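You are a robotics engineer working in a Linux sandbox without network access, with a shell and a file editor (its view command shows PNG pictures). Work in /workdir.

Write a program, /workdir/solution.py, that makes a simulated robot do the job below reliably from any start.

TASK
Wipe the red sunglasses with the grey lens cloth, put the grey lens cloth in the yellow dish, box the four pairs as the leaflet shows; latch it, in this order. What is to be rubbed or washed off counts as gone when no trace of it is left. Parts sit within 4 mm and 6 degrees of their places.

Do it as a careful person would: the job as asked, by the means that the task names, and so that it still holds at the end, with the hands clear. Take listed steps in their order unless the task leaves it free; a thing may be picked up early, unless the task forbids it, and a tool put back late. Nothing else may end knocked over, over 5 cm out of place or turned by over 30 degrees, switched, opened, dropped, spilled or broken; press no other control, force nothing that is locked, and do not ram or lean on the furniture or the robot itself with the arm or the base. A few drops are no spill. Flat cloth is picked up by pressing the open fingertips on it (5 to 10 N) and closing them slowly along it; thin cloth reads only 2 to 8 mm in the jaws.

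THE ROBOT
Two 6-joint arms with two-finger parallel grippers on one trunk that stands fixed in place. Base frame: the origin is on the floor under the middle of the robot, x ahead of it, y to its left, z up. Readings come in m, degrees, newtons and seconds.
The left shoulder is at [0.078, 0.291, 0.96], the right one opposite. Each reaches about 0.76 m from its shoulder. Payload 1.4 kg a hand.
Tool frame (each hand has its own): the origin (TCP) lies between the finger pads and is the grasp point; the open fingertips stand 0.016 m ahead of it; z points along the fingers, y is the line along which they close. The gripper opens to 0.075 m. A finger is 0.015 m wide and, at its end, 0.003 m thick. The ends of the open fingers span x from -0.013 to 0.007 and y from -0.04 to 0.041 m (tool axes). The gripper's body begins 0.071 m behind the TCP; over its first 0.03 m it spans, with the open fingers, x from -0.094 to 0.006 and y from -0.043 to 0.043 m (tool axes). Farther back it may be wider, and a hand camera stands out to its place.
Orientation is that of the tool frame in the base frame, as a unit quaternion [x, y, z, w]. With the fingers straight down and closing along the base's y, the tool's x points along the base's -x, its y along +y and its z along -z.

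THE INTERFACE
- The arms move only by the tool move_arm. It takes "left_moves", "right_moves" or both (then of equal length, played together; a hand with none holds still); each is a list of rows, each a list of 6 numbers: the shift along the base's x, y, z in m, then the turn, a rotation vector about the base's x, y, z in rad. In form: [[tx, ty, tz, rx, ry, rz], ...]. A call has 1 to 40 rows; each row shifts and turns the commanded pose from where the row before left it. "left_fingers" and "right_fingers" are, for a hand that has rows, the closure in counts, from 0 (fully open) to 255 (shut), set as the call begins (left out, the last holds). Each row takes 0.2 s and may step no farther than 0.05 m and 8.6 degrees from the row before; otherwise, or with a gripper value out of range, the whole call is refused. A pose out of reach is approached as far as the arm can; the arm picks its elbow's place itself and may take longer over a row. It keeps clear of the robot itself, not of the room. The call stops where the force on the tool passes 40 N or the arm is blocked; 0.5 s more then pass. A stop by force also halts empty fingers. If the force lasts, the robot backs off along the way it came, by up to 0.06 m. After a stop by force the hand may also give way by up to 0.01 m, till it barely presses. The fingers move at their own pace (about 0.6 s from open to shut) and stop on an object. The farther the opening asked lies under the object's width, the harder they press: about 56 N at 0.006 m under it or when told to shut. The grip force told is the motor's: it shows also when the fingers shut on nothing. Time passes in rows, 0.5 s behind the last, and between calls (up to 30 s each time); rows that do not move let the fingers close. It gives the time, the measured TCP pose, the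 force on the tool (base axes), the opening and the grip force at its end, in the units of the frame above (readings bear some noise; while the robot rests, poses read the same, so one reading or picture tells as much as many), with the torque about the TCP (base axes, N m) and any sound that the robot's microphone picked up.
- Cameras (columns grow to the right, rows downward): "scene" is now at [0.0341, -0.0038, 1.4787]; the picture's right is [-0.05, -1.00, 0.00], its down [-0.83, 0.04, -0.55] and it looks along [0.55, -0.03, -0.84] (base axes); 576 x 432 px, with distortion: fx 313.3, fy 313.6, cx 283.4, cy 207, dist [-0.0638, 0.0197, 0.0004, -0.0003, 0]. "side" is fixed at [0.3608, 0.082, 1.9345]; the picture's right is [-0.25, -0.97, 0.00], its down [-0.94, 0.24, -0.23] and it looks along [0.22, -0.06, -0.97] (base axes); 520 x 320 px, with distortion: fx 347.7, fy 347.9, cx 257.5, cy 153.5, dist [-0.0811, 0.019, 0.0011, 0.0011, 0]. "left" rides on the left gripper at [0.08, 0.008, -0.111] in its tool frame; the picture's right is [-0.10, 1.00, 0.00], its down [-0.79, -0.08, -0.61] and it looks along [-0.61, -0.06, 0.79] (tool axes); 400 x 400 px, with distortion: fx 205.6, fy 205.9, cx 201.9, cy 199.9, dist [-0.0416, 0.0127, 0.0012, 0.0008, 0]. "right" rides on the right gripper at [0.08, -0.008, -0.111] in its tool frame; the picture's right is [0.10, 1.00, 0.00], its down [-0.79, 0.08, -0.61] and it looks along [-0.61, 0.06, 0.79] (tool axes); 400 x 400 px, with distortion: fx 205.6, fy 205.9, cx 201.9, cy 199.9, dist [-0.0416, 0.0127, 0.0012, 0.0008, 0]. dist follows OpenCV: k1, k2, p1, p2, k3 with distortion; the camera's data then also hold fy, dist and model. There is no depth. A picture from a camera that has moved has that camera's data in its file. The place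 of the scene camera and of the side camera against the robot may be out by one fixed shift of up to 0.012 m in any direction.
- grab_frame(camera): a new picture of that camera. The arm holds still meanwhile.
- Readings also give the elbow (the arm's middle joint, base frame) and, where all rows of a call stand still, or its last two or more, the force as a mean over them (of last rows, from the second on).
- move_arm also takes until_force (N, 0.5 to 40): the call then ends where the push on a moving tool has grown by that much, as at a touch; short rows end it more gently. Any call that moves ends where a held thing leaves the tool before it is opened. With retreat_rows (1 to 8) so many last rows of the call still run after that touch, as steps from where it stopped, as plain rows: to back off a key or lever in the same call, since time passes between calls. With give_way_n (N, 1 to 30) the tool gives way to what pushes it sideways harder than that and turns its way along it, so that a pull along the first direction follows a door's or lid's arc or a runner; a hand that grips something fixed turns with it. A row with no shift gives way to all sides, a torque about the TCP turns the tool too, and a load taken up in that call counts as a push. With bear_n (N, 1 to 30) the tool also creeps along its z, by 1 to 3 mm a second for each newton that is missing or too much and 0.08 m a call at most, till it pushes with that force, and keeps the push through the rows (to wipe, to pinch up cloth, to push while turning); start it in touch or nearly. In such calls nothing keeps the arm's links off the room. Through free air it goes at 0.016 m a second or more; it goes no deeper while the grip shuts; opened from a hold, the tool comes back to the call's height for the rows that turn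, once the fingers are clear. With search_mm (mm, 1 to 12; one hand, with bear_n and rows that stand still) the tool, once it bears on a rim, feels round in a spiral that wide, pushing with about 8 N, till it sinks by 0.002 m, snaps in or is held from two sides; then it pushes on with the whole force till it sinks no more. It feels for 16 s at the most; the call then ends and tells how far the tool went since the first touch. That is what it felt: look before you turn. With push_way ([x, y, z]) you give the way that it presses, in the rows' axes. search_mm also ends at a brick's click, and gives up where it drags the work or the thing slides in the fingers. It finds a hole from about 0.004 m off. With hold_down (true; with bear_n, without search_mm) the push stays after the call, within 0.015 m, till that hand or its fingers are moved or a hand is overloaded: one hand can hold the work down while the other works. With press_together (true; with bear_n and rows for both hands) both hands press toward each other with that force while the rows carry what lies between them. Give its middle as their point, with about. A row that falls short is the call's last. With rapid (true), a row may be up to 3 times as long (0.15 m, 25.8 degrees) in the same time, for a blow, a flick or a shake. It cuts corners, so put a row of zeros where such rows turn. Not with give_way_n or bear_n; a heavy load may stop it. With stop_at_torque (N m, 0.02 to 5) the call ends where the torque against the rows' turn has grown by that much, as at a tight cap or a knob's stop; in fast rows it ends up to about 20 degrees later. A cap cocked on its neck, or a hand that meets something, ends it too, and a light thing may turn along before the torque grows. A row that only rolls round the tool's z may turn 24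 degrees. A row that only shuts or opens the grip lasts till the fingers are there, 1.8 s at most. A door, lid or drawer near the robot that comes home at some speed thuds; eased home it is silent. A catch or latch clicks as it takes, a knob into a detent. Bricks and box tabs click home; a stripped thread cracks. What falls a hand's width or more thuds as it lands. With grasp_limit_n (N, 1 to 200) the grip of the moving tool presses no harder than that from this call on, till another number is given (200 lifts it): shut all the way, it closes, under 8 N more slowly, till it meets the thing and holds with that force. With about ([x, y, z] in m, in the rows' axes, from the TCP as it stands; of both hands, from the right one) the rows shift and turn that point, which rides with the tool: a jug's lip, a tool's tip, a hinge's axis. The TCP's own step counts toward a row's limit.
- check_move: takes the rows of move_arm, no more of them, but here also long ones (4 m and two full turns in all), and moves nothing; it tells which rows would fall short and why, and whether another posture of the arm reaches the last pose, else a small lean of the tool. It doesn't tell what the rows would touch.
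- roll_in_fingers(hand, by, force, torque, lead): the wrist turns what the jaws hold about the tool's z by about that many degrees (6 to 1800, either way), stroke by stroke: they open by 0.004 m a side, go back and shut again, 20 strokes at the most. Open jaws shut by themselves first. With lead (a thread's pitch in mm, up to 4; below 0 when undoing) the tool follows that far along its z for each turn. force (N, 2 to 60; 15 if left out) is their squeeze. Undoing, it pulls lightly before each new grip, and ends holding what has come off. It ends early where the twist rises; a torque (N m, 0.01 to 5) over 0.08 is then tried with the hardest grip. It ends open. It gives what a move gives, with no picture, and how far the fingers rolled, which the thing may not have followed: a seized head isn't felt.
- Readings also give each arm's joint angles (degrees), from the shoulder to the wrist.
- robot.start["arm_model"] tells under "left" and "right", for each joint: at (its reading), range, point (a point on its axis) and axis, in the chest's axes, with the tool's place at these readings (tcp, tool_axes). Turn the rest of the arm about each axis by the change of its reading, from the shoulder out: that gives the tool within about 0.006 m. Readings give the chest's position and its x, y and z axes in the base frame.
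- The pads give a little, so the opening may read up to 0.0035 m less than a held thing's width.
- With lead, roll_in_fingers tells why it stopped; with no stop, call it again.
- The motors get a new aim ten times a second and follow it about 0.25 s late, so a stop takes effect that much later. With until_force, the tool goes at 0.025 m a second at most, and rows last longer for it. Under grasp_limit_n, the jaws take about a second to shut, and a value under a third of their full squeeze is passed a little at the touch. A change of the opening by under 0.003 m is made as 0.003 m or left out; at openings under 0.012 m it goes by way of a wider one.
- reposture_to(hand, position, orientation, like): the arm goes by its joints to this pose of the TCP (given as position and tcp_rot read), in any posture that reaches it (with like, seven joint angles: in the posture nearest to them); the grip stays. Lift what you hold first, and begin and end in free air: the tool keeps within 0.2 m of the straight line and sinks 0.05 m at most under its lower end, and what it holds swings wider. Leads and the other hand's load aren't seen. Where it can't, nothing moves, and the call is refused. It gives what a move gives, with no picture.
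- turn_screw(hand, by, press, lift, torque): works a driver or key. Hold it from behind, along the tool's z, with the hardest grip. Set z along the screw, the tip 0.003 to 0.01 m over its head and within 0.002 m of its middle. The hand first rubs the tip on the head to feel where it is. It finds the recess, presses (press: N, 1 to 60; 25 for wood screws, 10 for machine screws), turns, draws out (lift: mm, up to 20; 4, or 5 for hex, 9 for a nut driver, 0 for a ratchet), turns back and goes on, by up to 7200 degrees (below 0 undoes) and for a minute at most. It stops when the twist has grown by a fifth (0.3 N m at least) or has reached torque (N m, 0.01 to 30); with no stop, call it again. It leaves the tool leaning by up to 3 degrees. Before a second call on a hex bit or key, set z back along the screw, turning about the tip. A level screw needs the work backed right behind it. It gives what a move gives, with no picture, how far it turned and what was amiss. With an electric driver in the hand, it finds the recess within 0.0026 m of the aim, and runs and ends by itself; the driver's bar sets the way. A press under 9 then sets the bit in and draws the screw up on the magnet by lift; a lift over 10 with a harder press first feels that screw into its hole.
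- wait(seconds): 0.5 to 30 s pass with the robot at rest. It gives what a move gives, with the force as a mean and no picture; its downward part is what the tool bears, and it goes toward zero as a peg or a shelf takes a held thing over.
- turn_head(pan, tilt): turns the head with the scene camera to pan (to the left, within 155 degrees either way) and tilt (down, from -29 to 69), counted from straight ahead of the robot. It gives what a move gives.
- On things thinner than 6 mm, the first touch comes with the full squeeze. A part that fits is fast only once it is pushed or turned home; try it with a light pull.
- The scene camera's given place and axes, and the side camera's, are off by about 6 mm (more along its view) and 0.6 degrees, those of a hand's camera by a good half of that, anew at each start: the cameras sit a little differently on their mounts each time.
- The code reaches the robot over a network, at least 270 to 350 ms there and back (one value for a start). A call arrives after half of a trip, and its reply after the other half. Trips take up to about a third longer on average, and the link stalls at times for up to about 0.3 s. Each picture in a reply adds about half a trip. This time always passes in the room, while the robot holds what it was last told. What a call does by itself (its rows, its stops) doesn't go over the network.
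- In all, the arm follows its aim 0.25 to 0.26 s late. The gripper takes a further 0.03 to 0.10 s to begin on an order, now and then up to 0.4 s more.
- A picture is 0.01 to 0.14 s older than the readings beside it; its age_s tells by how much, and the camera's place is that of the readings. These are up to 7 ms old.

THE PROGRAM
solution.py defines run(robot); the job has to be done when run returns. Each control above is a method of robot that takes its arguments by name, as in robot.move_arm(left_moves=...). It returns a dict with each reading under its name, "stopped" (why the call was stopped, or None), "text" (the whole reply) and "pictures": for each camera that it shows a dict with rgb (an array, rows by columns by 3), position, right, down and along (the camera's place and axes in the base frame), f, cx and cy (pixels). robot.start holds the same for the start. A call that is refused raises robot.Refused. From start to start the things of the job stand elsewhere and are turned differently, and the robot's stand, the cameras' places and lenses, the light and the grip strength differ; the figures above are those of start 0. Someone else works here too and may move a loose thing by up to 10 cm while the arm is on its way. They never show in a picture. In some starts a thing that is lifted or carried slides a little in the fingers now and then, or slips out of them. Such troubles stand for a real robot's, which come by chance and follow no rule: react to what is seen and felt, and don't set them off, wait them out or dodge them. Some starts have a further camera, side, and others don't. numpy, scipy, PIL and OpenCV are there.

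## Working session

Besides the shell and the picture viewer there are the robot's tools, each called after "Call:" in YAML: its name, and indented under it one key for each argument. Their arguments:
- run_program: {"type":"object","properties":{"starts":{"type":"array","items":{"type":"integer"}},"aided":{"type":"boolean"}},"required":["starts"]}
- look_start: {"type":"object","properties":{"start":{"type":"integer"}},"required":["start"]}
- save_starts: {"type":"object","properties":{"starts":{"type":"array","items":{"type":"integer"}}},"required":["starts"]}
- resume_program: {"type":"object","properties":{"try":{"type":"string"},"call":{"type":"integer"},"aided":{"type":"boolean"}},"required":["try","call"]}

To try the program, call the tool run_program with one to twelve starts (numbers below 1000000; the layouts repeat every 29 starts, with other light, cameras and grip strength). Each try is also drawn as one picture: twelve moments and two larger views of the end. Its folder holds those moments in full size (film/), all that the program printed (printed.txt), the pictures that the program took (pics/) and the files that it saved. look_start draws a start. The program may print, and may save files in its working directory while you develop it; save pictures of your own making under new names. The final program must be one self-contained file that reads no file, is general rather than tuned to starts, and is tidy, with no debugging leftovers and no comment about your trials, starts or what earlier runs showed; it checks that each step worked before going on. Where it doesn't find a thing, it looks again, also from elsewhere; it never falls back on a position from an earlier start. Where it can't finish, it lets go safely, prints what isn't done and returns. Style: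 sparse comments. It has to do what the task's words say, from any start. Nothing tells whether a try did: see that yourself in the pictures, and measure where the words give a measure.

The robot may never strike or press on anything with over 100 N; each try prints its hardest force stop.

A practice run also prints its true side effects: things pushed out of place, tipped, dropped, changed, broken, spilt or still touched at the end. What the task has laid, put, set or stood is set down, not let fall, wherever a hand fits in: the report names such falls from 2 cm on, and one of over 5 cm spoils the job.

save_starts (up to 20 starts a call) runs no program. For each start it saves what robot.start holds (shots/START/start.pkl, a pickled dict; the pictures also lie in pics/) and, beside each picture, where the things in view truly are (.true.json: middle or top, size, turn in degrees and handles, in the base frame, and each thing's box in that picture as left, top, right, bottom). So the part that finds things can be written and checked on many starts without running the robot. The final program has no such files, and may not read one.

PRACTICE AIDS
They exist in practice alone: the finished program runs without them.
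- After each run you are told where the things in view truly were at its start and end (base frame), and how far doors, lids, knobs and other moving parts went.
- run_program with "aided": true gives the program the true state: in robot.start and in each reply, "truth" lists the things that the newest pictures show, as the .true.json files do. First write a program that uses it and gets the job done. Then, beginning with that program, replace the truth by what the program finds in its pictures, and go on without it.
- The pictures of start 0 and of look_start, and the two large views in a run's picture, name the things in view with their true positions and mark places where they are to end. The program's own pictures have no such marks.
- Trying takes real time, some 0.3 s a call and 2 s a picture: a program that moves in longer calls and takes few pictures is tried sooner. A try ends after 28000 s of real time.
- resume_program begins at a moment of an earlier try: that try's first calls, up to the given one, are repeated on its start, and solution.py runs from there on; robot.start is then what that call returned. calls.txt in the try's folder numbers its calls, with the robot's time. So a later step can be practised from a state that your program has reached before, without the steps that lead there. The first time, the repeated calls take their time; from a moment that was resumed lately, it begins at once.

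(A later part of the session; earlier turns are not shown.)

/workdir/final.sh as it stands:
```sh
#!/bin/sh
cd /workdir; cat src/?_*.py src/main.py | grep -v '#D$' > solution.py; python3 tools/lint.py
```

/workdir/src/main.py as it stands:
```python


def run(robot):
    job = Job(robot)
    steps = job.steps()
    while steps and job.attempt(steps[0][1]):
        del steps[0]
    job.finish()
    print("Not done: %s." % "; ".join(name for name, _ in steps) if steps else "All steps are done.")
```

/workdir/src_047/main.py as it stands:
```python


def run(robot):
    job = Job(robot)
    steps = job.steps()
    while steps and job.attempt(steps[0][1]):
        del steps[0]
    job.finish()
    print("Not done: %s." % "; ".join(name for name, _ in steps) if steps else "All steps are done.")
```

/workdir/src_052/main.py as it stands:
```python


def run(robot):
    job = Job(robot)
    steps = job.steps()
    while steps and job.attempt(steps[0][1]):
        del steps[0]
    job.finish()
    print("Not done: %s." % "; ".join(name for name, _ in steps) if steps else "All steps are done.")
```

```bash
cd /workdir && ./final.sh; for s in 20005 8888 4246 39; do echo $s; grep "SETBACK\|   off\|lurch\|rise\|^down\|^before\|^after" runs/053_start$s/out.txt | sed 's/folds.*//' | cut -c1-120; done; grep -n -A30 "INJECT set_down" runs/053_start50/out.txt | grep -v creep | cut -c1-190; grep -A22 "INJECT" runs/053_start51/out.txt | grep "INJECT\|pinch\|width\|laid\|dish\|SETB"
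```

```text
undefined set() lines 1495 longest 142
20005
9 scene 234/0.90 box 199/224 surprise [ 4.9 -0.8 -0.1] [ 1.1 -1.7  0.6] box [0.4938 0.001  0.7533 0.0151]
11 scene 232/0.98 box 196/196 surprise [ 2.9  1.2 -0.7] [ 0.1 -0.2  0.1] box [0.4943 0.0015 0.7531 0.0106]
13 scene 186/0.96 box 131/137 surprise [-0.9 -0.8  3.1] [-0.7 -0.1 -0.1] box [0.4928 0.0024 0.7574 0.0099]
19 scene 235/0.90 box 200/225 surprise [5.5 8.4 9.9] [ 2.  -2.9 -0.3] box [0.4946 0.0031 0.7593 0.0136]
21 scene 229/0.96 box 193/199 surprise [-0.2 -1.4 -1.9] [-0.2  0.1 -0.1] box [0.4947 0.0034 0.7587 0.0134]
23 scene 169/0.97 box 114/119 surprise [1.1 0.2 1.1] [ 0.2 -0.4 -0.2] box [0.494  0.0035 0.7589 0.0104]
35 scene 173/0.98 box 135/137 surprise [ 0.8  0.2 -1. ] [-0.  -0.1 -0.3] box [0.4947 0.0035 0.7584 0.0086]
37 scene 38/0.84 box 0/0 surprise [-1.1  0.1 -0.8] [ 0.   0.1 -0.2] box [0.4948 0.0034 0.7578 0.0086]
42 scene 44/1.00 box 0/0 surprise [-0.1 -0.   0.2] [-0. -0.  0.] box [0.4948 0.0034 0.7579 0.0086]
   rise 0.1
   rise 0.6
   rise 1.5
   rise 1.1
93 scene 41/0.95 box 0/0 surprise [-0.5 -0.  -0.3] [ 0.1  0.1 -0. ] box [0.4948 0.0034 0.7578 0.0089]
108 scene 0/0.00 box 0/0 surprise [0. 0. 0.] [0. 0. 0.] box [0.4948 0.0034 0.7578 0.0089]
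116 scene 179/0.98 box 134/137 surprise [ 2.   0.6 -0.6] [ 0.1 -0.1  0.2] box [0.4954 0.0035 0.7576 0.0105]
118 scene 52/0.95 box 0/0 surprise [-1.5  0.3 -0.6] [0.1 0.  0.2] box [0.4957 0.0039 0.7565 0.0108]
124 scene 47/0.96 box 0/0 surprise [0.8 0.1 0.2] [ 0.1 -0.2 -0. ] box [0.4958 0.0038 0.7563 0.0116]
140 scene 226/0.85 box 182/220 surprise [-0.4  0.9 -0.9] [-0.2  0.3  0.2] box [0.4958 0.0033 0.7559 0.0116]
142 scene 180/0.83 box 153/182 surprise [-0.8 -0.8 -0. ] [-0.1 -0.1  0.2] box [0.4957 0.0031 0.7563 0.0133]
144 scene 168/0.81 box 149/176 surprise [-0.5 -0.  -1. ] [-0.  0.  0.] box [0.4956 0.003  0.7566 0.0143]
146 scene 163/0.84 box 147/171 surprise [0.4 0.6 0.2] [ 0. -0. -0.] box [0.4957 0.003  0.7565 0.0143]
down [ 0.7 -0.4  0.6] TRUE(0) [57.  0. 30.] yaw 0.0 tilt 9 
before TRUE(0) [57.  0. 30.] yaw 0.0 tilt 9 
lurch [ 0.2  0.1 -0. ] mm [ 0. -0.  0.] deg
after TRUE(0) [60.  0. 29.] yaw -1.0 tilt 0 
158 scene 208/0.90 box 177/200 surprise [-0.8 -1.1  0.5] [ 0. -0. -0.] box [0.4956 0.0029 0.7565 0.0136]
   off [-0.6 -0.4  0.3] [ 0.1 -0.  -0.6]
161 scene 53/0.95 box 7/10 surprise [-0.6  0.1 -1.3] [-0.   0.1 -0. ] box [0.4956 0.0033 0.7562 0.0138]
163 scene 51/0.94 box 0/0 surprise [ 0.1 -0.   0.1] [ 0.  -0.   0.1] box [0.4955 0.0032 0.7563 0.0139]
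169 scene 48/0.94 box 0/0 surprise [ 0.4 -0.1 -0.2] [-0.  -0.1  0. ] box [0.4955 0.0032 0.7561 0.0139]
185 scene 188/0.74 box 146/211 surprise [ 0.2 -1.2 -0.3] [ 0.   0.1 -0.1] box [0.4958 0.004  0.7559 0.0129]
187 scene 178/0.81 box 145/187 surprise [-0.7 -1.3  0. ] [-0.   0.  -0.2] box [0.4957 0.004  0.7559 0.0124]
188 scene 178/0.81 box 145/187 surprise [-0.1  0.  -0. ] [-0.  0. -0.] box [0.4956 0.004  0.7559 0.0122]
190 scene 157/0.79 box 134/175 surprise [ 0.3 -0.2  0.1] [-0. -0.  0.] box [0.4956 0.004  0.7559 0.0125]
197 scene 151/0.76 box 129/176 surprise [0.2 0.2 0.2] [ 0. -0.  0.] box [0.4956 0.004  0.7558 0.0128]
down [ 1.2 -0.2  0.4] TRUE(0) [13.  0. 29.] yaw 0.0 tilt 4 
before TRUE(0) [13.  0. 29.] yaw 0.0 tilt 4 
lurch [-0.  0. -0.] mm [0. 0. 0.] deg
after TRUE(0) [15.  0. 28.] yaw -1.0 tilt 0 
206 scene 201/0.80 box 171/219 surprise [0.3 0.8 0.6] [0.  0.  0.1] box [0.4957 0.004  0.7559 0.012 ]
   off [1.2 0.4 0.5] [-0.1 -0.4 -0.6]
209 scene 47/0.96 box 2/2 surprise [ 1.6  0.7 -0.4] [ 0.  0. -0.] box [0.4957 0.0039 0.7559 0.0115]
211 scene 54/0.92 box 0/0 surprise [-0.2  0.7 -0.6] [0.2 0.1 0.1] box [0.4955 0.0036 0.7558 0.0108]
217 scene 53/0.98 box 0/0 surprise [0.6 0.1 0.2] [ 0.1 -0.2 -0.1] box [0.4954 0.0038 0.7559 0.0104]
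233 scene 192/0.74 box 148/216 surprise [ 0.1 -0.1 -0.8] [-0.1  0.1 -0. ] box [0.4952 0.0039 0.7555 0.0115]
235 scene 178/0.75 box 152/210 surprise [ 0.4 -0.  -0. ] [ 0. -0.  0.] box [0.4953 0.0039 0.7555 0.0101]
237 scene 171/0.73 box 143/205 surprise [-0.3 -0.  -0.1] [-0.  0.  0.] box [0.4954 0.0039 0.7555 0.0096]
239 scene 140/0.67 box 120/187 surprise [-0.1  0.  -0. ] [ 0. -0. -0.] box [0.4954 0.0039 0.7555 0.0096]
243 scene 143/0.69 box 123/185 surprise [-0.  -0.   0.2] [-0. -0. -0.] box [0.4954 0.0039 0.7554 0.0097]
down [1.9 1.4 1.7] TRUE(0) [-28.   2.  32.] yaw 0.0 tilt 2 
248 scene 139/0.67 box 119/187 surprise [0.4 0.1 0.7] [ 0. -0. -0.] box [0.4954 0.0038 0.7551 0.0096]
254 scene 134/0.64 box 114/187 surprise [0.3 0.4 0.7] [ 0.  -0.  -0.1] box [0.4954 0.0036 0.7549 0.0094]
260 scene 132/0.63 box 114/185 surprise [-0.2 -0.1  0.5] [ 0. -0. -0.] box [0.4955 0.0036 0.7547 0.0092]
down [2.9 1.9 5.2] TRUE(0) [-28.   2.  35.] yaw 0.0 tilt 3 
265 scene 146/0.69 box 124/190 surprise [-0.3 -0.3 -0.3] [0. 0. 0.] box [0.4955 0.0036 0.7548 0.0094]
268 scene 143/0.67 box 120/189 surprise [ 0.4  0.  -0.1] [ 0. -0.  0.] box [0.4955 0.0036 0.7548 0.0093]
down [1.2 0.7 1.7] TRUE(0) [-29.   0.  32.] yaw 0.0 tilt 1 
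before TRUE(0) [-29.   0.  32.] yaw 0.0 tilt 1 
lurch [-0. -0. -0.] mm [-0.  0. -0.] deg
after TRUE(0) [-28.   0.  29.] yaw 0.0 tilt 0 
279 scene 218/0.77 box 174/239 surprise [-1.  -0.7  0.1] [-0.   0.1  0.1] box [0.4953 0.0035 0.755  0.01  ]
   off [ 2.  -0.1  0.8] [ 0.2 -0.2  0.1]
282 scene 131/0.70 box 91/147 surprise [ 0.4  0.5 -0.1] [ 0. -0.  0.] box [0.4955 0.0034 0.7551 0.0095]
284 scene 41/1.00 box 0/0 surprise [ 0.1 -0.  -0. ] [0. 0. 0.] box [0.4955 0.0034 0.7553 0.0094]
291 scene 43/0.98 box 0/0 surprise [ 0.3 -0.   0. ] [ 0. -0. -0.] box [0.4956 0.0034 0.7552 0.0093]
307 scene 189/0.75 box 146/208 surprise [-0.2 -0.  -0.1] [ 0.  0. -0.] box [0.4956 0.0034 0.7552 0.0091]
309 scene 110/0.56 box 82/167 surprise [ 0.  -0.4 -0. ] [-0.   0.  -0.1] box [0.4956 0.0037 0.7553 0.0106]
311 scene 127/0.62 box 87/164 surprise [0.4 0.1 0. ] [-0.  -0.1 -0.1] box [0.4956 0.0037 0.7553 0.0111]
313 scene 84/0.50 box 68/151 surprise [ 0.1 -0.1  0.2] [-0.1 -0.1 -0. ] box [0.4956 0.0039 0.7552 0.0115]
317 scene 95/0.58 box 80/148 surprise [-0.1 -0.   0.1] [-0. -0. -0.] box [0.4956 0.0039 0.7551 0.012 ]
down [-0.6 -0.2  0.4] TRUE(0) [-77.   0.  30.] yaw -1.0 tilt 2 
before TRUE(0) [-77.   0.  30.] yaw -1.0 tilt 2 
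lurch [ 0.5 -0.4 -0.3] mm [-0.1 -0.2 -0. ] deg
after TRUE(0) [-76.   0.  29.] yaw 0.0 tilt 0 
326 scene 199/0.74 box 141/211 surprise [0.1 0.4 0.5] [ 0.  -0.1  0. ] box [0.4951 0.0036 0.7552 0.0112]
   off [-0.1  0.1  0.4] [ 0.   0.5 -0.6]
329 scene 216/0.70 box 161/251 surprise [0.7 1.3 0.2] [ 0.  -0.  -0.1] box [0.4953 0.0036 0.7552 0.0104]
339 scene 40/0.67 box 24/40 surprise [ 0.1  0.3 -0.2] [ 0.   0.1 -0. ] box [0.4952 0.0036 0.7552 0.0106]
345 scene 49/0.78 box 28/42 surprise [ 0.1 -0.1  0.2] [-0. -0. -0.] box [0.4952 0.0038 0.7551 0.011 ]
8888
9 scene 276/0.90 box 231/260 surprise [-7.5  3.7 -7.4] [-0.3  2.2  2.5] box [ 0.4805 -0.0524  0.7515  0.0049]
11 scene 231/1.00 box 197/197 surprise [ 2.2  1.1 -1.5] [-0.1  0.1  0.2] box [ 0.481  -0.0521  0.751   0.0037]
13 scene 190/0.96 box 136/140 surprise [-0.1 -0.2  4.4] [-0.6 -0.4  0.3] box [ 0.4793 -0.0513  0.7533  0.0016]
19 scene 265/0.89 box 223/256 surprise [-2.9  2.8  4.2] [-1.4 -2.6  0.8] box [ 0.4844 -0.0495  0.7556  0.0081]
21 scene 226/0.96 box 191/199 surprise [ 0.5  1.1 -2. ] [-0.3 -0.2  0.1] box [ 0.4855 -0.049   0.7551  0.0096]
23 scene 167/0.95 box 113/119 surprise [ 0.5 -0.1 -0.3] [ 0.1 -0.1 -0.1] box [ 0.4849 -0.0489  0.7559  0.0077]
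38 scene 189/0.95 box 143/151 surprise [ 2.2 -0.5  0. ] [ 0.1 -0.2 -0.2] box [ 0.4852 -0.0493  0.7557  0.0078]
40 scene 36/0.95 box 0/0 surprise [-0.3  0.3 -0.2] [ 0.   0.2 -0. ] box [ 0.485  -0.0492  0.7563  0.0082]
45 scene 38/0.95 box 0/0 surprise [-0.1  0.1  0.4] [-0.2 -0.   0.1] box [ 0.4848 -0.0491  0.7566  0.0087]
   rise 0.0
   rise 0.8
   rise 1.2
   rise 1.2
96 scene 40/0.93 box 0/0 surprise [-0.2  0.1 -0.3] [0.  0.1 0. ] box [ 0.4847 -0.049   0.7566  0.009 ]
112 scene 15/1.00 box 10/10 surprise [-1.1  0.4 -0.6] [0.  0.2 0. ] box [ 0.4846 -0.0489  0.7568  0.0093]
120 scene 178/0.99 box 130/132 surprise [ 1.5 -0.6 -0.8] [-0.  -0.1  0.1] box [ 0.485  -0.0491  0.7565  0.0098]
122 scene 46/0.87 box 0/0 surprise [-0.1  0.3 -0.4] [ 0.  -0.1  0.2] box [ 0.4853 -0.049   0.7555  0.0104]
128 scene 46/0.98 box 0/0 surprise [ 0.7 -0.1 -0.3] [-0.1 -0.2  0.1] box [ 0.4854 -0.0491  0.7551  0.0108]
144 scene 226/0.86 box 183/220 surprise [ 0.1 -0.1 -0.9] [-0.1  0.1  0.1] box [ 0.485  -0.0493  0.7545  0.0107]
146 scene 183/0.83 box 159/187 surprise [0.  0.1 0.1] [ 0.  -0.1  0. ] box [ 0.4849 -0.0493  0.7547  0.012 ]
148 scene 182/0.84 box 163/190 surprise [-0.1  0.3  0.2] [ 0. -0.  0.] box [ 0.4849 -0.0493  0.7546  0.0123]
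150 scene 161/0.84 box 148/171 surprise [0.2 0.4 0.3] [ 0.  -0.1 -0. ] box [ 0.4849 -0.0493  0.7546  0.0123]
down [1.6 0.7 1.6] TRUE(0) [57.  0. 29.] yaw 0.0 tilt 14 
before TRUE(0) [57.  0. 29.] yaw 0.0 tilt 14 
lurch [0. 0. 0.] mm [0. 0. 0.] deg
after TRUE(0) [64.  0. 29.] yaw 0.0 tilt 0 
163 scene 231/0.91 box 200/224 surprise [-0.8 -1.6  0.8] [ 0.  -0.  -0.1] box [ 0.485  -0.0494  0.7547  0.0123]
   off [ 2.3 -0.2  0.5] [ 0.1 -0.2  0. ]
166 scene 56/0.97 box 10/12 surprise [ 0.6 -0.4 -0.1] [-0.1  0.  -0.1] box [ 0.4849 -0.0493  0.7548  0.0132]
168 scene 48/0.96 box 0/0 surprise [-0.2  0.1 -0. ] [-0.   0.1  0. ] box [ 0.4848 -0.0492  0.7548  0.013 ]
173 scene 45/0.92 box 0/0 surprise [ 0.9 -0.3 -0.6] [-0.1 -0.2  0. ] box [ 0.4848 -0.0491  0.7543  0.013 ]
189 scene 192/0.77 box 150/206 surprise [-0.9 -0.5  0.3] [ 0.1  0.2 -0.1] box [ 0.4852 -0.0493  0.7549  0.0122]
191 scene 211/0.86 box 181/214 surprise [-1.5 -0.4 -0.2] [-0.  -0.   0.1] box [ 0.4851 -0.0493  0.755   0.0115]
193 scene 197/0.82 box 166/208 surprise [ 0.3 -0.2  0.2] [-0.1 -0.1 -0. ] box [ 0.4852 -0.0494  0.7549  0.0114]
195 scene 171/0.77 box 151/200 surprise [ 0.2 -0.3  0.2] [-0.  -0.1  0. ] box [ 0.4852 -0.0495  0.7549  0.0111]
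200 scene 174/0.78 box 154/200 surprise [-0.3 -0.3  0.2] [-0.1 -0.  -0. ] box [ 0.4852 -0.0495  0.7549  0.0112]
down [-0.3 -0.7 -0.1] TRUE(0) [12. -1. 30.] yaw -1.0 tilt 4 
before TRUE(0) [12. -1. 30.] yaw -1.0 tilt 4 
lurch [ 1.4 -1.   1.9] mm [-0.2 -0.3 -0. ] deg
after TRUE(0) [17. -1. 28.] yaw -1.0 tilt 0 
209 scene 202/0.83 box 170/210 surprise [0.3 1.  0.6] [0.1 0.1 0. ] box [ 0.4851 -0.0495  0.7551  0.0106]
   off [ 2.5 -0.7  0.5] [-0.1 -0.3 -0.6]
212 scene 47/0.96 box 3/3 surprise [ 0.3  2.2 -0.7] [0.  0.1 0.2] box [ 0.4851 -0.0497  0.755   0.0102]
214 scene 50/0.94 box 0/0 surprise [-1.2  1.2  0.3] [0.1 0.2 0. ] box [ 0.4848 -0.0506  0.7556  0.0095]
220 scene 36/0.95 box 0/0 surprise [ 0.5  0.  -0.1] [ 0.  -0.1 -0. ] box [ 0.4848 -0.0504  0.7554  0.0093]
236 scene 164/0.82 box 136/172 surprise [-0.1 -0.1 -0.3] [-0.   0.1 -0. ] box [ 0.4847 -0.0502  0.7552  0.009 ]
238 scene 155/0.68 box 146/217 surprise [-0.3 -0.5  0.1] [ 0. -0. -0.] box [ 0.4846 -0.05    0.7551  0.0088]
240 scene 166/0.72 box 156/220 surprise [-0.  -0.2  0.1] [ 0.  0. -0.] box [ 0.4846 -0.0499  0.7551  0.0092]
242 scene 144/0.68 box 138/204 surprise [ 0.1 -0.   0.1] [ 0. -0. -0.] box [ 0.4846 -0.05    0.755   0.0094]
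244 scene 156/0.71 box 151/214 surprise [ 0.1 -0.   0.1] [ 0. -0. -0.] box [ 0.4846 -0.05    0.755   0.0095]
down [ 0.4 -1.6  0.1] TRUE(0) [-31.  -2.  30.] yaw 0.0 tilt 2 
before TRUE(0) [-31.  -2.  30.] yaw 0.0 tilt 2 
lurch [ 0.1  0.1 -0.1] mm [ 0. -0.  0.] deg
after TRUE(0) [-30.  -1.  29.] yaw -1.0 tilt 0 
253 scene 213/0.75 box 168/239 surprise [0.1 0.1 0.6] [ 0.  -0.1 -0. ] box [ 0.4844 -0.0503  0.7551  0.0097]
   off [ 0.3 -0.9  0.3] [ 0.1  0.2 -1.1]
256 scene 135/0.68 box 88/151 surprise [-0.3  0.6 -0.2] [ 0.1  0.  -0.1] box [ 0.4847 -0.0503  0.7551  0.0094]
258 scene 36/0.92 box 0/0 surprise [-0.1 -0.  -0.1] [0. 0. 0.] box [ 0.4847 -0.0503  0.7551  0.0094]
263 scene 44/0.96 box 0/0 surprise [ 0.1 -0.  -0.1] [ 0. -0. -0.] box [ 0.4847 -0.0503  0.755   0.0094]
279 scene 151/0.60 box 108/209 surprise [-0.4 -0.  -0.4] [ 0.1  0.1 -0. ] box [ 0.4847 -0.0504  0.7549  0.0094]
281 scene 134/0.62 box 93/174 surprise [ 1.4 -0.1  0.8] [-0.1 -0.1  0. ] box [ 0.485  -0.0501  0.7552  0.0089]
283 scene 136/0.63 box 95/172 surprise [ 0.3 -0.1  0.1] [-0. -0.  0.] box [ 0.485  -0.05    0.7553  0.0089]
285 scene 94/0.54 box 79/157 surprise [-0.2 -0.2 -0.1] [-0. -0. -0.] box [ 0.4851 -0.05    0.7552  0.0093]
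288 scene 84/0.49 box 69/156 surprise [ 0.1  0.  -0. ] [-0. -0. -0.] box [ 0.4851 -0.0501  0.7554  0.0098]
down [ 0.5 -0.2  0. ] TRUE(0) [-76.   1.  30.] yaw 1.0 tilt 1 
before TRUE(0) [-76.   1.  30.] yaw 1.0 tilt 2 
lurch [ 1.2 -0.7  0.2] mm [-0.2 -0.3  0. ] deg
after TRUE(0) [-75.   1.  29.] yaw 1.0 tilt 0 
297 scene 178/0.65 box 116/211 surprise [-1.5  0.7  0.3] [ 0.1 -0.  -0.1] box [ 0.4843 -0.0502  0.7556  0.009 ]
   off [0.2 1.1 0.6] [-0.1  0.3  0.9]
300 scene 215/0.71 box 154/239 surprise [ 0.4 -1.   0.2] [-0.   0.1  0.1] box [ 0.484  -0.0502  0.7556  0.0085]
309 scene 62/0.83 box 46/56 surprise [ 0.2  0.7 -0.5] [-0.   0.2 -0. ] box [ 0.4839 -0.0501  0.7557  0.0095]
315 scene 70/0.89 box 50/59 surprise [ 0.  -0.2 -0.1] [-0.1  0.1 -0. ] box [ 0.4839 -0.0498  0.7556  0.0103]
4246
9 scene 253/0.89 box 216/243 surprise [  1.3  13.9 -12.2] [2.7 2.4 0.4] box [0.4377 0.0566 0.7477 0.0055]
11 scene 233/0.99 box 198/199 surprise [-0.2  1.4 -0.5] [0.6 0.3 0.3] box [0.4366 0.0562 0.7479 0.0101]
13 scene 188/0.94 box 137/142 surprise [-3.3 -2.2  4.5] [-1.  -0.1  0.4] box [0.433  0.0574 0.7539 0.0129]
19 scene 261/0.87 box 220/258 surprise [-4.6 -2.3 -7.8] [-0.6  2.4 -1.7] box [0.433  0.0563 0.7527 0.0148]
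21 scene 224/0.94 box 188/197 surprise [-1.9 -2.6 -0.5] [-0.4  0.4 -0.4] box [0.4317 0.0562 0.7522 0.0102]
23 scene 163/0.90 box 117/124 surprise [1.1 2.  4.2] [ 0.4 -0.6 -0.4] box [0.4304 0.0561 0.7542 0.0059]
34 scene 192/0.97 box 152/155 surprise [ 0.4 -0.1 -0.5] [-0.  -0.  -0.1] box [0.4306 0.0563 0.7541 0.0055]
36 scene 33/0.89 box 0/0 surprise [-0.2  0.2  0. ] [-0.1  0.3  0.1] box [0.4303 0.0563 0.7552 0.0067]
41 scene 45/0.98 box 0/0 surprise [ 0.5  0.3 -0.8] [-0.1 -0.1  0.1] box [0.4301 0.0565 0.7547 0.0074]
   rise 0.1
   rise 1.2
   rise 2.3
   rise 1.6
92 scene 42/0.95 box 0/0 surprise [-0.7 -0.1 -0.2] [0.  0.2 0. ] box [0.43   0.0564 0.7547 0.0078]
107 scene 7/1.00 box 4/4 surprise [-0.6  0.2 -0.5] [0.  0.2 0. ] box [0.43   0.0564 0.7547 0.0078]
115 scene 181/0.97 box 137/142 surprise [2.3 0.1 0.1] [ 0.1 -0.2  0.1] box [0.4306 0.0566 0.7556 0.0082]
117 scene 43/0.91 box 0/0 surprise [ 0.4 -0.1  0.2] [ 0.1  0.1 -0.1] box [0.4303 0.0563 0.7566 0.007 ]
122 scene 45/0.98 box 0/0 surprise [-0.4 -0.1 -0. ] [ 0.1  0.1 -0.1] box [0.4302 0.0563 0.7568 0.0064]
138 scene 216/0.83 box 173/217 surprise [-0.4  0.  -0.9] [-0.1  0.3  0. ] box [0.4297 0.056  0.7563 0.0061]
140 scene 183/0.81 box 165/198 surprise [-1.   0.7 -0.4] [-0.1  0.1  0.2] box [0.4295 0.0557 0.7567 0.0077]
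143 scene 161/0.77 box 147/182 surprise [-0.4  0.2 -0.2] [-0.   0.   0.1] box [0.4294 0.0556 0.7567 0.008 ]
145 scene 155/0.78 box 142/176 surprise [-0.2  0.1  0.1] [0. 0. 0.] box [0.4294 0.0555 0.7567 0.0084]
< truncated lines 181-184 >
...-0.] mm [-0. -0. -0.] deg
after TRUE(0) [61. -1. 29.] yaw -1.0 tilt 0 
159 scene 211/0.88 box 181/210 surprise [ 0.3 -3.1 -0.2] [-0.1  0.  -0. ] box [0.4292 0.0554 0.7569 0.0096]
   off [ 0.2 -1.1  0.3] [ 0.1 -1.4 -1.1]
162 scene 54/0.98 box 7/8 surprise [-1.3 -1.3 -0.9] [-0.2  0.1 -0. ] box [0.4286 0.0562 0.7571 0.0114]
164 scene 39/0.91 box 0/0 surprise [-0.9 -0.8  0.4] [-0.1  0.2  0. ] box [0.4284 0.0567 0.7577 0.0111]
169 scene 40/1.00 box 0/0 surprise [ 0.6  0.1 -0.5] [ 0.1 -0.2 -0. ] box [0.4283 0.0567 0.7572 0.0115]
185 scene 116/0.73 box 91/133 surprise [-0.3 -0.8  0.5] [-0.1  0.  -0.1] box [0.4289 0.0573 0.758  0.0103]
187 scene 192/0.80 box 182/229 surprise [-0.5  0.8  0.4] [-0.   0.1  0.1] box [0.4287 0.0562 0.7583 0.0089]
189 scene 190/0.78 box 178/230 surprise [-0.2  0.2  0.1] [-0.  0. -0.] box [0.4286 0.056  0.7584 0.0085]
191 scene 162/0.73 box 160/217 surprise [-0.1 -0.1  0.2] [-0.1 -0.  -0. ] box [0.4287 0.056  0.7582 0.0082]
193 scene 173/0.78 box 170/218 surprise [ 0.1 -0.3  0.1] [-0.1 -0.  -0. ] box [0.4287 0.0562 0.7582 0.0083]
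down [ 0.7 -3.7  1. ] TRUE(0) [15. -2. 30.] yaw 0.0 tilt 2 
198 scene 161/0.77 box 159/205 surprise [ 0.1 -0.3 -0.2] [-0.1 -0.1 -0. ] box [0.4287 0.0563 0.7583 0.0084]
200 scene 164/0.78 box 162/206 surprise [-0.1 -0.  -0.2] [-0. -0. -0.] box [0.4288 0.0563 0.7583 0.0084]
down [-0.2  0.2  0.6] TRUE(0) [13.  1. 29.] yaw 0.0 tilt 1 
before TRUE(0) [13.  1. 29.] yaw 0.0 tilt 1 
lurch [-0.  0.  0.] mm [0. 0. 0.] deg
after TRUE(0) [15.  1. 28.] yaw 0.0 tilt 0 
209 scene 204/0.79 box 175/227 surprise [ 0.2 -0.1 -0.1] [-0. -0. -0.] box [0.4287 0.0564 0.7582 0.0087]
   off [0.9 0.9 0.3] [-0.1 -0.1 -0.5]
212 scene 45/0.96 box 0/1 surprise [-0.1  0.  -0.9] [ 0.1  0.1 -0.1] box [0.4285 0.0563 0.7583 0.0076]
214 scene 54/0.92 box 0/0 surprise [ 0.4  0.2 -0.4] [ 0.1 -0.   0.1] box [0.4285 0.0564 0.7582 0.0071]
226 scene 52/0.96 box 0/0 surprise [ 0.6 -0.  -0.7] [ 0.1 -0.1 -0.1] box [0.4284 0.0563 0.7578 0.0065]
242 scene 179/0.68 box 136/220 surprise [-0.3  0.2 -0.3] [-0.1  0.1  0.1] box [0.4285 0.0562 0.7577 0.0046]
244 scene 152/0.66 box 123/199 surprise [-0.6  0.1 -0.1] [-0.   0.   0.1] box [0.4284 0.0561 0.7576 0.0033]
247 scene 150/0.68 box 119/190 surprise [-0.5  0.   0. ] [-0.   0.   0.1] box [0.4283 0.056  0.7575 0.0033]
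249 scene 127/0.60 box 104/185 surprise [0.  0.3 0.3] [ 0.1 -0.   0. ] box [0.4285 0.0558 0.7574 0.0026]
253 scene 126/0.61 box 103/182 surprise [-0.1  0.   0.1] [ 0.  0. -0.] box [0.4286 0.0557 0.7574 0.0027]
down [-0.5 -0.1 -1.2] TRUE(0) [-31.   1.  30.] yaw 0.0 tilt 3 
before TRUE(0) [-31.   1.  30.] yaw 0.0 tilt 3 
lurch [0.4 0.4 0.1] mm [ 0.1 -0.1  0. ] deg
after TRUE(0) [-29.   1.  29.] yaw 0.0 tilt 0 
262 scene 202/0.71 box 158/239 surprise [ 0.1 -1.6  0.3] [-0.1 -0.  -0.1] box [0.4285 0.0563 0.7576 0.0043]
   off [0.7 1.  0.6] [ 0.  -0.5  0.2]
265 scene 129/0.67 box 85/146 surprise [ 0.7  0.4 -0.1] [-0.  -0.   0.1] box [0.4284 0.0554 0.7578 0.0037]
267 scene 39/0.93 box 0/0 surprise [0.1 0.  0. ] [ 0. -0.  0.] box [0.4283 0.0554 0.7578 0.0036]
273 scene 40/0.87 box 0/0 surprise [ 0.7 -0.   0.1] [-0.1 -0.1  0.1] box [0.4283 0.0554 0.7579 0.0032]
289 scene 195/0.76 box 151/214 surprise [-0.2 -0.6 -0.1] [ 0.   0.  -0.1] box [0.4285 0.0561 0.7579 0.004 ]
291 scene 134/0.59 box 93/186 surprise [-0.   0.1  0. ] [-0. -0. -0.] box [0.4285 0.0561 0.7578 0.005 ]
293 scene 106/0.52 box 78/176 surprise [ 1.4 -0.5  0.8] [-0.2 -0.3  0.1] box [0.4282 0.0565 0.758  0.0048]
295 scene 91/0.51 box 75/160 surprise [-0.7  0.2 -0.3] [ 0.1  0.1 -0. ] box [0.4283 0.0563 0.7579 0.0048]
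down [-0.1 -0.2  0.3] TRUE(0) [-77.   1.  30.] yaw 0.0 tilt 1 
before TRUE(0) [-77.   1.  30.] yaw 0.0 tilt 1 
lurch [ 0.7 -0.5  0.2] mm [-0.1 -0.2  0. ] deg
after TRUE(0) [-77.   1.  29.] yaw 0.0 tilt 0 
304 scene 195/0.71 box 134/210 surprise [-0.3  0.3  0. ] [ 0.1 -0.   0. ] box [0.4279 0.056  0.7579 0.0037]
   off [-1.1  0.9  0.4] [ 0.1  0.6 -0.2]
307 scene 194/0.63 box 143/251 surprise [ 0.5  1.4 -0.1] [-0.2  0.  -0.4] box [0.4281 0.0558 0.7581 0.0029]
316 scene 62/0.82 box 46/57 surprise [ 0.2  0.7 -0.7] [-0.   0.2 -0. ] box [0.428  0.0555 0.7579 0.0039]
322 scene 67/0.85 box 47/58 surprise [0.3 0.2 0.1] [-0.1 -0.   0.1] box [0.4279 0.0559 0.7578 0.0046]
39
9 scene 245/0.90 box 210/237 surprise [14.   0.5 -6.2] [-0.   0.4  1.5] box [ 0.4526 -0.1012  0.7519 -0.0223]
11 scene 249/0.97 box 216/220 surprise [-1.1  2.7 -3. ] [1.  0.8 0.9] box [ 0.4509 -0.1025  0.7502 -0.0099]
13 scene 190/0.95 box 135/140 surprise [ 4.8 -1.1  2.2] [-0.3 -0.2  0.5] box [ 0.4455 -0.1006  0.7524 -0.0029]
19 scene 244/0.88 box 208/240 surprise [4.8 0.8 0.6] [ 1.6 -0.3  0.8] box [ 0.4435 -0.0998  0.7535 -0.0059]
21 scene 226/0.94 box 192/202 surprise [ 1.8 -0.9 -0.6] [-0.  -0.3 -0.2] box [ 0.4443 -0.0997  0.7536 -0.0035]
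23 scene 189/0.97 box 132/137 surprise [0.2 1.1 2.7] [ 0.6 -0.6 -0.4] box [ 0.4435 -0.1     0.7547 -0.0042]
36 scene 208/0.98 box 160/164 surprise [ 1.1 -1.4  0.4] [ 0.1 -0.2 -0. ] box [ 0.4436 -0.1001  0.755  -0.0036]
38 scene 40/0.93 box 0/0 surprise [-0.6  0.2  0.2] [-0.1  0.1 -0.1] box [ 0.4433 -0.1     0.7557 -0.0024]
43 scene 45/1.00 box 0/0 surprise [-0.9  0.   0.9] [-0.2  0.   0.2] box [ 0.443  -0.1     0.7567 -0.0015]
   rise 0.0
   rise 1.0
   rise 2.3
   rise 1.5
94 scene 44/1.00 box 0/0 surprise [-0.2  0.1 -0.5] [0.  0.1 0. ] box [ 0.443  -0.1     0.7566 -0.0012]
109 scene 36/1.00 box 29/29 surprise [-2.5 -0.2 -0.3] [-0.1  0.4  0.1] box [ 0.4426 -0.0999  0.7574  0.0011]
117 scene 179/0.98 box 136/138 surprise [-0.1  0.  -1.2] [-0.   0.1  0.1] box [ 0.443  -0.0996  0.757   0.0012]
119 scene 49/0.98 box 0/0 surprise [-0.6  0.  -0.3] [ 0.2  0.1 -0.1] box [ 0.4429 -0.0997  0.7566  0.001 ]
124 scene 46/0.98 box 0/0 surprise [ 0.7 -0.1 -0.4] [ 0.  -0.3 -0. ] box [ 0.4429 -0.0997  0.7562  0.0012]
140 scene 221/0.84 box 177/219 surprise [-0.1  0.2 -0.1] [-0.   0.1  0. ] box [ 0.4426 -0.0999  0.7562  0.001 ]
142 scene 187/0.83 box 167/195 surprise [-0. -0. -0.] [ 0. -0.  0.] box [ 0.4425 -0.0998  0.7563  0.0018]
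144 scene 174/0.81 box 161/189 surprise [0.8 0.4 0.3] [ 0.1 -0.2 -0.1] box [ 0.4422 -0.0998  0.7564  0.0017]
146 scene 156/0.80 box 144/176 surprise [-0.3  0.1 -0.1] [-0.  0.  0.] box [ 0.4423 -0.1     0.7562  0.0018]
149 scene 162/0.83 box 150/176 surprise [-0.2  0.   0. ] [0. 0. 0.] box [ 0.4423 -0.1     0.7561  0.002 ]
down [0.5 0.2 1.1] TRUE(0) [56. -1. 30.] yaw -1.0 tilt 14 
before TRUE(0) [56. -1. 30.] yaw -1.0 tilt 14 
lurch [0. 0. 0.] mm [-0. -0. -0.] deg
after TRUE(0) [63. -1. 29.] yaw -1.0 tilt 0 
162 scene 223/0.90 box 192/218 surprise [-0.2 -0.   0.6] [-0. -0.  0.] box [ 0.4423 -0.1     0.7563  0.0014]
   off [ 1.5 -1.   0.5] [ 0.1 -0.8 -0.5]
165 scene 59/0.97 box 11/13 surprise [-0.3 -0.4 -0.5] [-0.   0.1 -0.2] box [ 0.4423 -0.0998  0.7564  0.002 ]
167 scene 60/0.94 box 0/0 surprise [-0.  -0.7 -0.1] [-0.1  0.1  0.1] box [ 0.4423 -0.0995  0.7564  0.0019]
173 scene 52/0.95 box 0/0 surprise [ 0.6 -0.  -0.6] [-0.1 -0.2  0.1] box [ 0.4421 -0.0996  0.7558  0.0023]
189 scene 190/0.75 box 146/210 surprise [-0.8  0.4 -1.2] [ 0.2  0.2 -0. ] box [ 0.4422 -0.0995  0.7554  0.0019]
191 scene 217/0.85 box 184/223 surprise [-0.6 -0.  -0.5] [ 0. -0.  0.] box [ 0.4422 -0.0995  0.7555  0.0019]
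194 scene 215/0.84 box 181/221 surprise [-0.1  0.1 -0.1] [-0. -0.  0.] box [ 0.4422 -0.0996  0.7555  0.0022]
196 scene 177/0.78 box 150/200 surprise [ 0.4 -0.3  0.2] [-0.  -0.   0.1] box [ 0.4422 -0.0996  0.7555  0.0022]
198 scene 180/0.78 box 153/202 surprise [-0.2 -0.  -0. ] [-0.  0. -0.] box [ 0.4421 -0.0996  0.7555  0.0019]
down [-0.5  0.8 -0. ] TRUE(0) [13.  0. 29.] yaw -1.0 tilt 3 
before TRUE(0) [13.  0. 29.] yaw -1.0 tilt 3 
lurch [ 0.1 -0.1  0.2] mm [-0. -0. -0.] deg
after TRUE(0) [14.  0. 28.] yaw -1.0 tilt 0 
207 scene 202/0.83 box 168/209 surprise [-0.   0.1  0.4] [-0. -0.  0.] box [ 0.4422 -0.0996  0.7555  0.0016]
   off [0.2 0.6 0.3] [ 0.  -0.7 -0.9]
210 scene 47/0.94 box 2/3 surprise [ 0.6 -0.1 -0.5] [0.  0.  0.1] box [ 0.4422 -0.0997  0.7554  0.0012]
212 scene 33/0.97 box 0/0 surprise [-0.4  0.1  0.1] [ 0.1  0.1 -0. ] box [ 0.4423 -0.0999  0.7558  0.0018]
219 scene 39/0.97 box 0/0 surprise [0.2 0.1 0.1] [-0.  -0.1 -0. ] box [ 0.4423 -0.0999  0.7557  0.0016]
235 scene 85/0.78 box 56/80 surprise [0.  0.4 0.2] [0.1 0.  0. ] box [ 0.4423 -0.1004  0.7559  0.0021]
237 scene 178/0.70 box 173/251 surprise [-0.3 -0.7  0.5] [ 0.  -0.1 -0. ] box [ 0.4419 -0.1     0.7557  0.0014]
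240 scene 176/0.72 box 171/241 surprise [0.2 0.4 0.2] [ 0.1 -0.   0. ] box [ 0.4418 -0.1005  0.7556  0.0019]
242 scene 130/0.62 box 128/207 surprise [-0.1 -0.2  0.1] [ 0. -0.  0.] box [ 0.4418 -0.1003  0.7555  0.0017]
246 scene 132/0.63 box 130/206 surprise [0.4 0.3 0.1] [ 0. -0.  0.] box [ 0.4416 -0.1006  0.7556  0.0022]
down [-0.   0.1  0.4] TRUE(0) [-30.   1.  30.] yaw -1.0 tilt 1 
before TRUE(0) [-30.   1.  30.] yaw -1.0 tilt 1 
lurch [ 0.2  0.2 -0. ] mm [ 0.  -0.1  0. ] deg
after TRUE(0) [-30.   1.  29.] yaw -1.0 tilt 0 
255 scene 214/0.75 box 167/239 surprise [ 0.4 -0.   1. ] [ 0.1 -0.2 -0. ] box [ 0.4418 -0.1007  0.7557  0.0018]
   off [0.5 1.2 0.4] [ 0.1  0.  -0.6]
258 scene 160/0.73 box 110/170 surprise [ 0.1 -0.6  0. ] [ 0.  -0.1 -0.1] box [ 0.4421 -0.1006  0.7557  0.0011]
260 scene 43/0.91 box 0/0 surprise [-0.  -0.  -0.2] [0. 0. 0.] box [ 0.4422 -0.1007  0.7558  0.001 ]
265 scene 45/0.98 box 0/0 surprise [-0.2 -0.   0.3] [-0.1 -0.   0. ] box [ 0.4422 -0.1007  0.7559  0.001 ]
281 scene 179/0.70 box 135/212 surprise [-0.3 -0.1 -0.3] [ 0.1  0.1 -0. ] box [ 0.4424 -0.1006  0.7559  0.0002]
283 scene 140/0.64 box 97/177 surprise [0.9 0.1 0.2] [-0. -0.  0.] box [ 0.4425 -0.1004  0.7561  0.0009]
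286 scene 145/0.68 box 102/169 surprise [ 0.2 -0.2  0.1] [-0. -0. -0.] box [ 0.4426 -0.1002  0.7562  0.0013]
288 scene 98/0.54 box 73/157 surprise [-0.2 -0.3  0.2] [-0.1 -0.  -0. ] box [ 0.4428 -0.1001  0.7562  0.0015]
293 scene 97/0.53 box 72/159 surprise [ 0.2 -0.1  0.2] [-0.1 -0.   0. ] box [ 0.4427 -0.1001  0.7562  0.0017]
down [ 0.7  0.2 -0.2] TRUE(0) [-76.   1.  30.] yaw 1.0 tilt 1 
before TRUE(0) [-76.   1.  30.] yaw 1.0 tilt 1 
lurch [ 0.4 -0.5  0.1] mm [-0.1 -0.1 -0. ] deg
after TRUE(0) [-75.   1.  29.] yaw 0.0 tilt 0 
302 scene 194/0.69 box 126/211 surprise [-1.6  1.   0.3] [ 0.1 -0.   0. ] box [ 0.442  -0.1001  0.7564  0.0009]
   off [0.6 1.1 0.3] [-0.   0.2  0.1]
305 scene 226/0.73 box 157/240 surprise [ 0.7 -0.7  0.3] [-0.  0.  0.] box [ 0.442  -0.1001  0.7564  0.0011]
314 scene 68/0.87 box 48/56 surprise [-0.2  0.7 -0.5] [-0.   0.2 -0.1] box [ 0.4421 -0.1     0.7566  0.002 ]
319 scene 83/0.91 box 57/65 surprise [ 0.7  0.2 -0. ] [-0.1  0.   0. ] box [ 0.4422 -0.0999  0.7564  0.003 ]
108:INJECT set_down 120
109-SETBACK 123 a hand has lost what it held ['line 1406, in box_pair', 'line 1320, in stow', 'line 1624, in f', 'line 1627, in slip', 'line 313, in grip', 'line 208, in send']
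110-box scan [0.444 0.06  0.75  0.02 ] 0.2811573
111-130 scene 253/0.84 box 210/257 surprise [2.5 0.7 0.7] [ 0. -0. -0.] box [0.4292 0.0586 0.7565 0.0185]
112-133 scene 181/0.80 box 158/202 surprise [-2.7  1.  -0.2] [0.  0.1 0. ] box [0.4291 0.0586 0.7565 0.0181]
113-133 near 75/0.45 orange rel box [11.6 -6.5  0. ] [-0.   0.   0.3] folds [84. 89.] | TRUE(0) [19. -8. 22.] yaw 2.0 tilt 57 folds [83.5, 88.5]
114-grasp 30 [0. 0. 0.]
115-135 scene 153/0.73 box 128/183 surprise [-0.2 -0.2 -0.6] [-0. -0. -0.] box [0.4293 0.0586 0.7569 0.0183]
116-135 last 33/0.24 orange rel box [11.9 -4.7 -0.4] [-0.  -0.   0.6] folds [85. 90.] | TRUE(0) [19. -8. 22.] yaw 2.0 tilt 57 folds [83.5, 88.5]
117-SETBACK 135 the orange pair has been moved ['line 1403, in box_pair', 'line 1083, in take']
118-box scan [0.442 0.06  0.75  0.   ] 0.27011418
119-142 scene 253/0.84 box 211/257 surprise [ 2.3 -0.3  0.5] [-0.  -0.  -0.2] box [0.4302 0.0588 0.757  0.0168]
120-145 scene 164/0.80 box 141/181 surprise [-0.3  0.5  0.4] [-0.1  0.   0. ] box [0.4302 0.0586 0.7571 0.0178]
121-145 near 79/0.44 TRIES 2 orange rel box [20.5 -5.7 -1. ] [ 7.2 -3.2 -0.7] folds [87. 87.] | TRUE(0) [19. -8. 22.] yaw 2.0 tilt 57 folds [83.5, 88.5]
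122-grasp 30 [0. 0. 0.]
123-147 scene 166/0.66 box 140/217 surprise [0.7 0.3 0.1] [ 0.1 -0.   0. ] box [0.4301 0.058  0.7571 0.0186]
124-147 last 41/0.36 TRIES 2 orange rel box [ 26.6 -15.2  -1.6] [-4.  -6.8  3. ] folds [85. 96.] | TRUE(0) [19. -8. 22.] yaw 2.0 tilt 57 folds [83.5, 88.5]
125-SETBACK 147 the orange pair has been moved ['line 1403, in box_pair', 'line 1083, in take']
126-box scan [0.442 0.06  0.75  0.   ] 0.25825942
127-154 scene 252/0.83 box 209/261 surprise [ 1.5 -0.1  0.6] [-0.  -0.  -0.1] box [0.4312 0.058  0.7572 0.0162]
128-157 scene 160/0.78 box 138/182 surprise [0.5 0.4 0.4] [-0. -0. -0.] box [0.4311 0.0579 0.7573 0.0175]
129-157 near 66/0.37 orange rel box [17.8 -7.4 -0. ] [ 0.  -0.  -5.7] folds [87. 87.] | TRUE(0) [19. -8. 22.] yaw 2.0 tilt 57 folds [83.5, 88.5]
130-157 spot 17/0.19 orange rel box [ 89.6 124.4   0. ] [ 0.   0.  11.3] folds [83. 89.] | TRUE(0) [19. -8. 22.] yaw 2.0 tilt 57 folds [83.5, 88.5]
131-159 scene 138/0.76 box 83/126 surprise [ 0.3 -0.3 -0.1] [-0.1 -0.1  0. ] box [0.4312 0.0581 0.7571 0.0167]
132-159 spot 0/0.00 orange rel box [ 16.9 -75.4   0. ] [  0.    0.  100.7] folds [83. 88.] | TRUE(0) [19. -8. 22.] yaw 2.0 tilt 57 folds [83.5, 88.5]
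133-161 scene 31/0.97 box 0/0 surprise [-0.5  0.7 -0.6] [0.1 0.1 0. ] box [0.431  0.058  0.7571 0.0161]
134-161 spot 0/0.00 orange rel box [ -68.9 -389.8    0. ] [  -0.    -0.  -143.3] folds [83. 88.] | TRUE(0) [19. -8. 22.] yaw 2.0 tilt 57 folds [83.5, 88.5]
135-163 scene 146/0.81 box 90/124 surprise [-0.7  0.5 -0.3] [0.1 0.1 0.1] box [0.4311 0.0578 0.7567 0.0166]
136-163 spot 3/0.50 orange rel box [-151.1  460.9    0. ] [  0.   -0.  -52.5] folds [84. 88.] | TRUE(0) [19. -8. 22.] yaw 2.0 tilt 57 folds [83.5, 88.5]
137-165 scene 32/1.00 box 0/0 surprise [-0.2  0.4  0.5] [ 0.1  0.1 -0. ] box [0.4312 0.0578 0.7573 0.0159]
138-165 spot 36/0.23 orange rel box [156.8 384.9   0. ] [ -0.    0.  -48.5] folds [84. 88.] | TRUE(0) [19. -8. 22.] yaw 2.0 tilt 57 folds [83.5, 88.5]
INJECT pinch 25
pinch [ 0.6994 -0.1654  0.766 ] [3.8 1.6 1.9] mm [ 0.2 -0.6  0.2] deg [-7.1 -2.2  6.5]
   width 0.0019
SETBACK 34 a hand has lost what it held ['line 1197, in wipe', 'line 1131, in fetch_cloth', 'line 1624, in f', 'line 1629, in pinch_slip', 'line 1627, in slip', 'line 313, in grip', 'line 208, in send']
pinch [ 0.6788 -0.1657  0.7687] [2.  0.4 0.1] mm [ 0.  -0.3  0.1] deg [6.3 1.1 9.5]
   width 0.0021
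width 0.0032
INJECT lay_cloth 126
SETBACK 129 a hand has lost what it held ['line 1259, in put_cloth_away', 'line 1624, in f', 'line 1627, in slip', 'line 313, in grip', 'line 208, in send']
pinch [0.5926 0.2194 0.7677] [ 4.9 -2.9 11.8] mm [-0.  -1.  -0.3] deg [-0.8 -0.2  6.3]
   width 0.0033
dish [0.6917 0.2179 0.7544]
dish [0.6962 0.2184 0.7544]
laid [ 4.  -1.4  2.6] mm [-0.2 -0.4  0.2] deg 0.0016
STEP dish True 155
```

```bash
cd /workdir && cat final.sh && cp solution.py /tmp/sol_before.py && ./final.sh && cmp solution.py /tmp/sol_before.py && wc -l solution.py src/*.py && ls runs | tail -5
```

```text
#!/bin/sh
cd /workdir; cat src/?_*.py src/main.py | grep -v '#D$' > solution.py; python3 tools/lint.py
undefined set() lines 1495 longest 142
  1495 solution.py
   324 src/a_arm.py
   138 src/b_view.py
    89 src/c_models.py
   128 src/d_scene.py
    78 src/dev.py
   203 src/e_pair.py
   654 src/f_job.py
     9 src/main.py
  3118 total
053_start4246
053_start50
053_start51
053_start52
053_start8888
```

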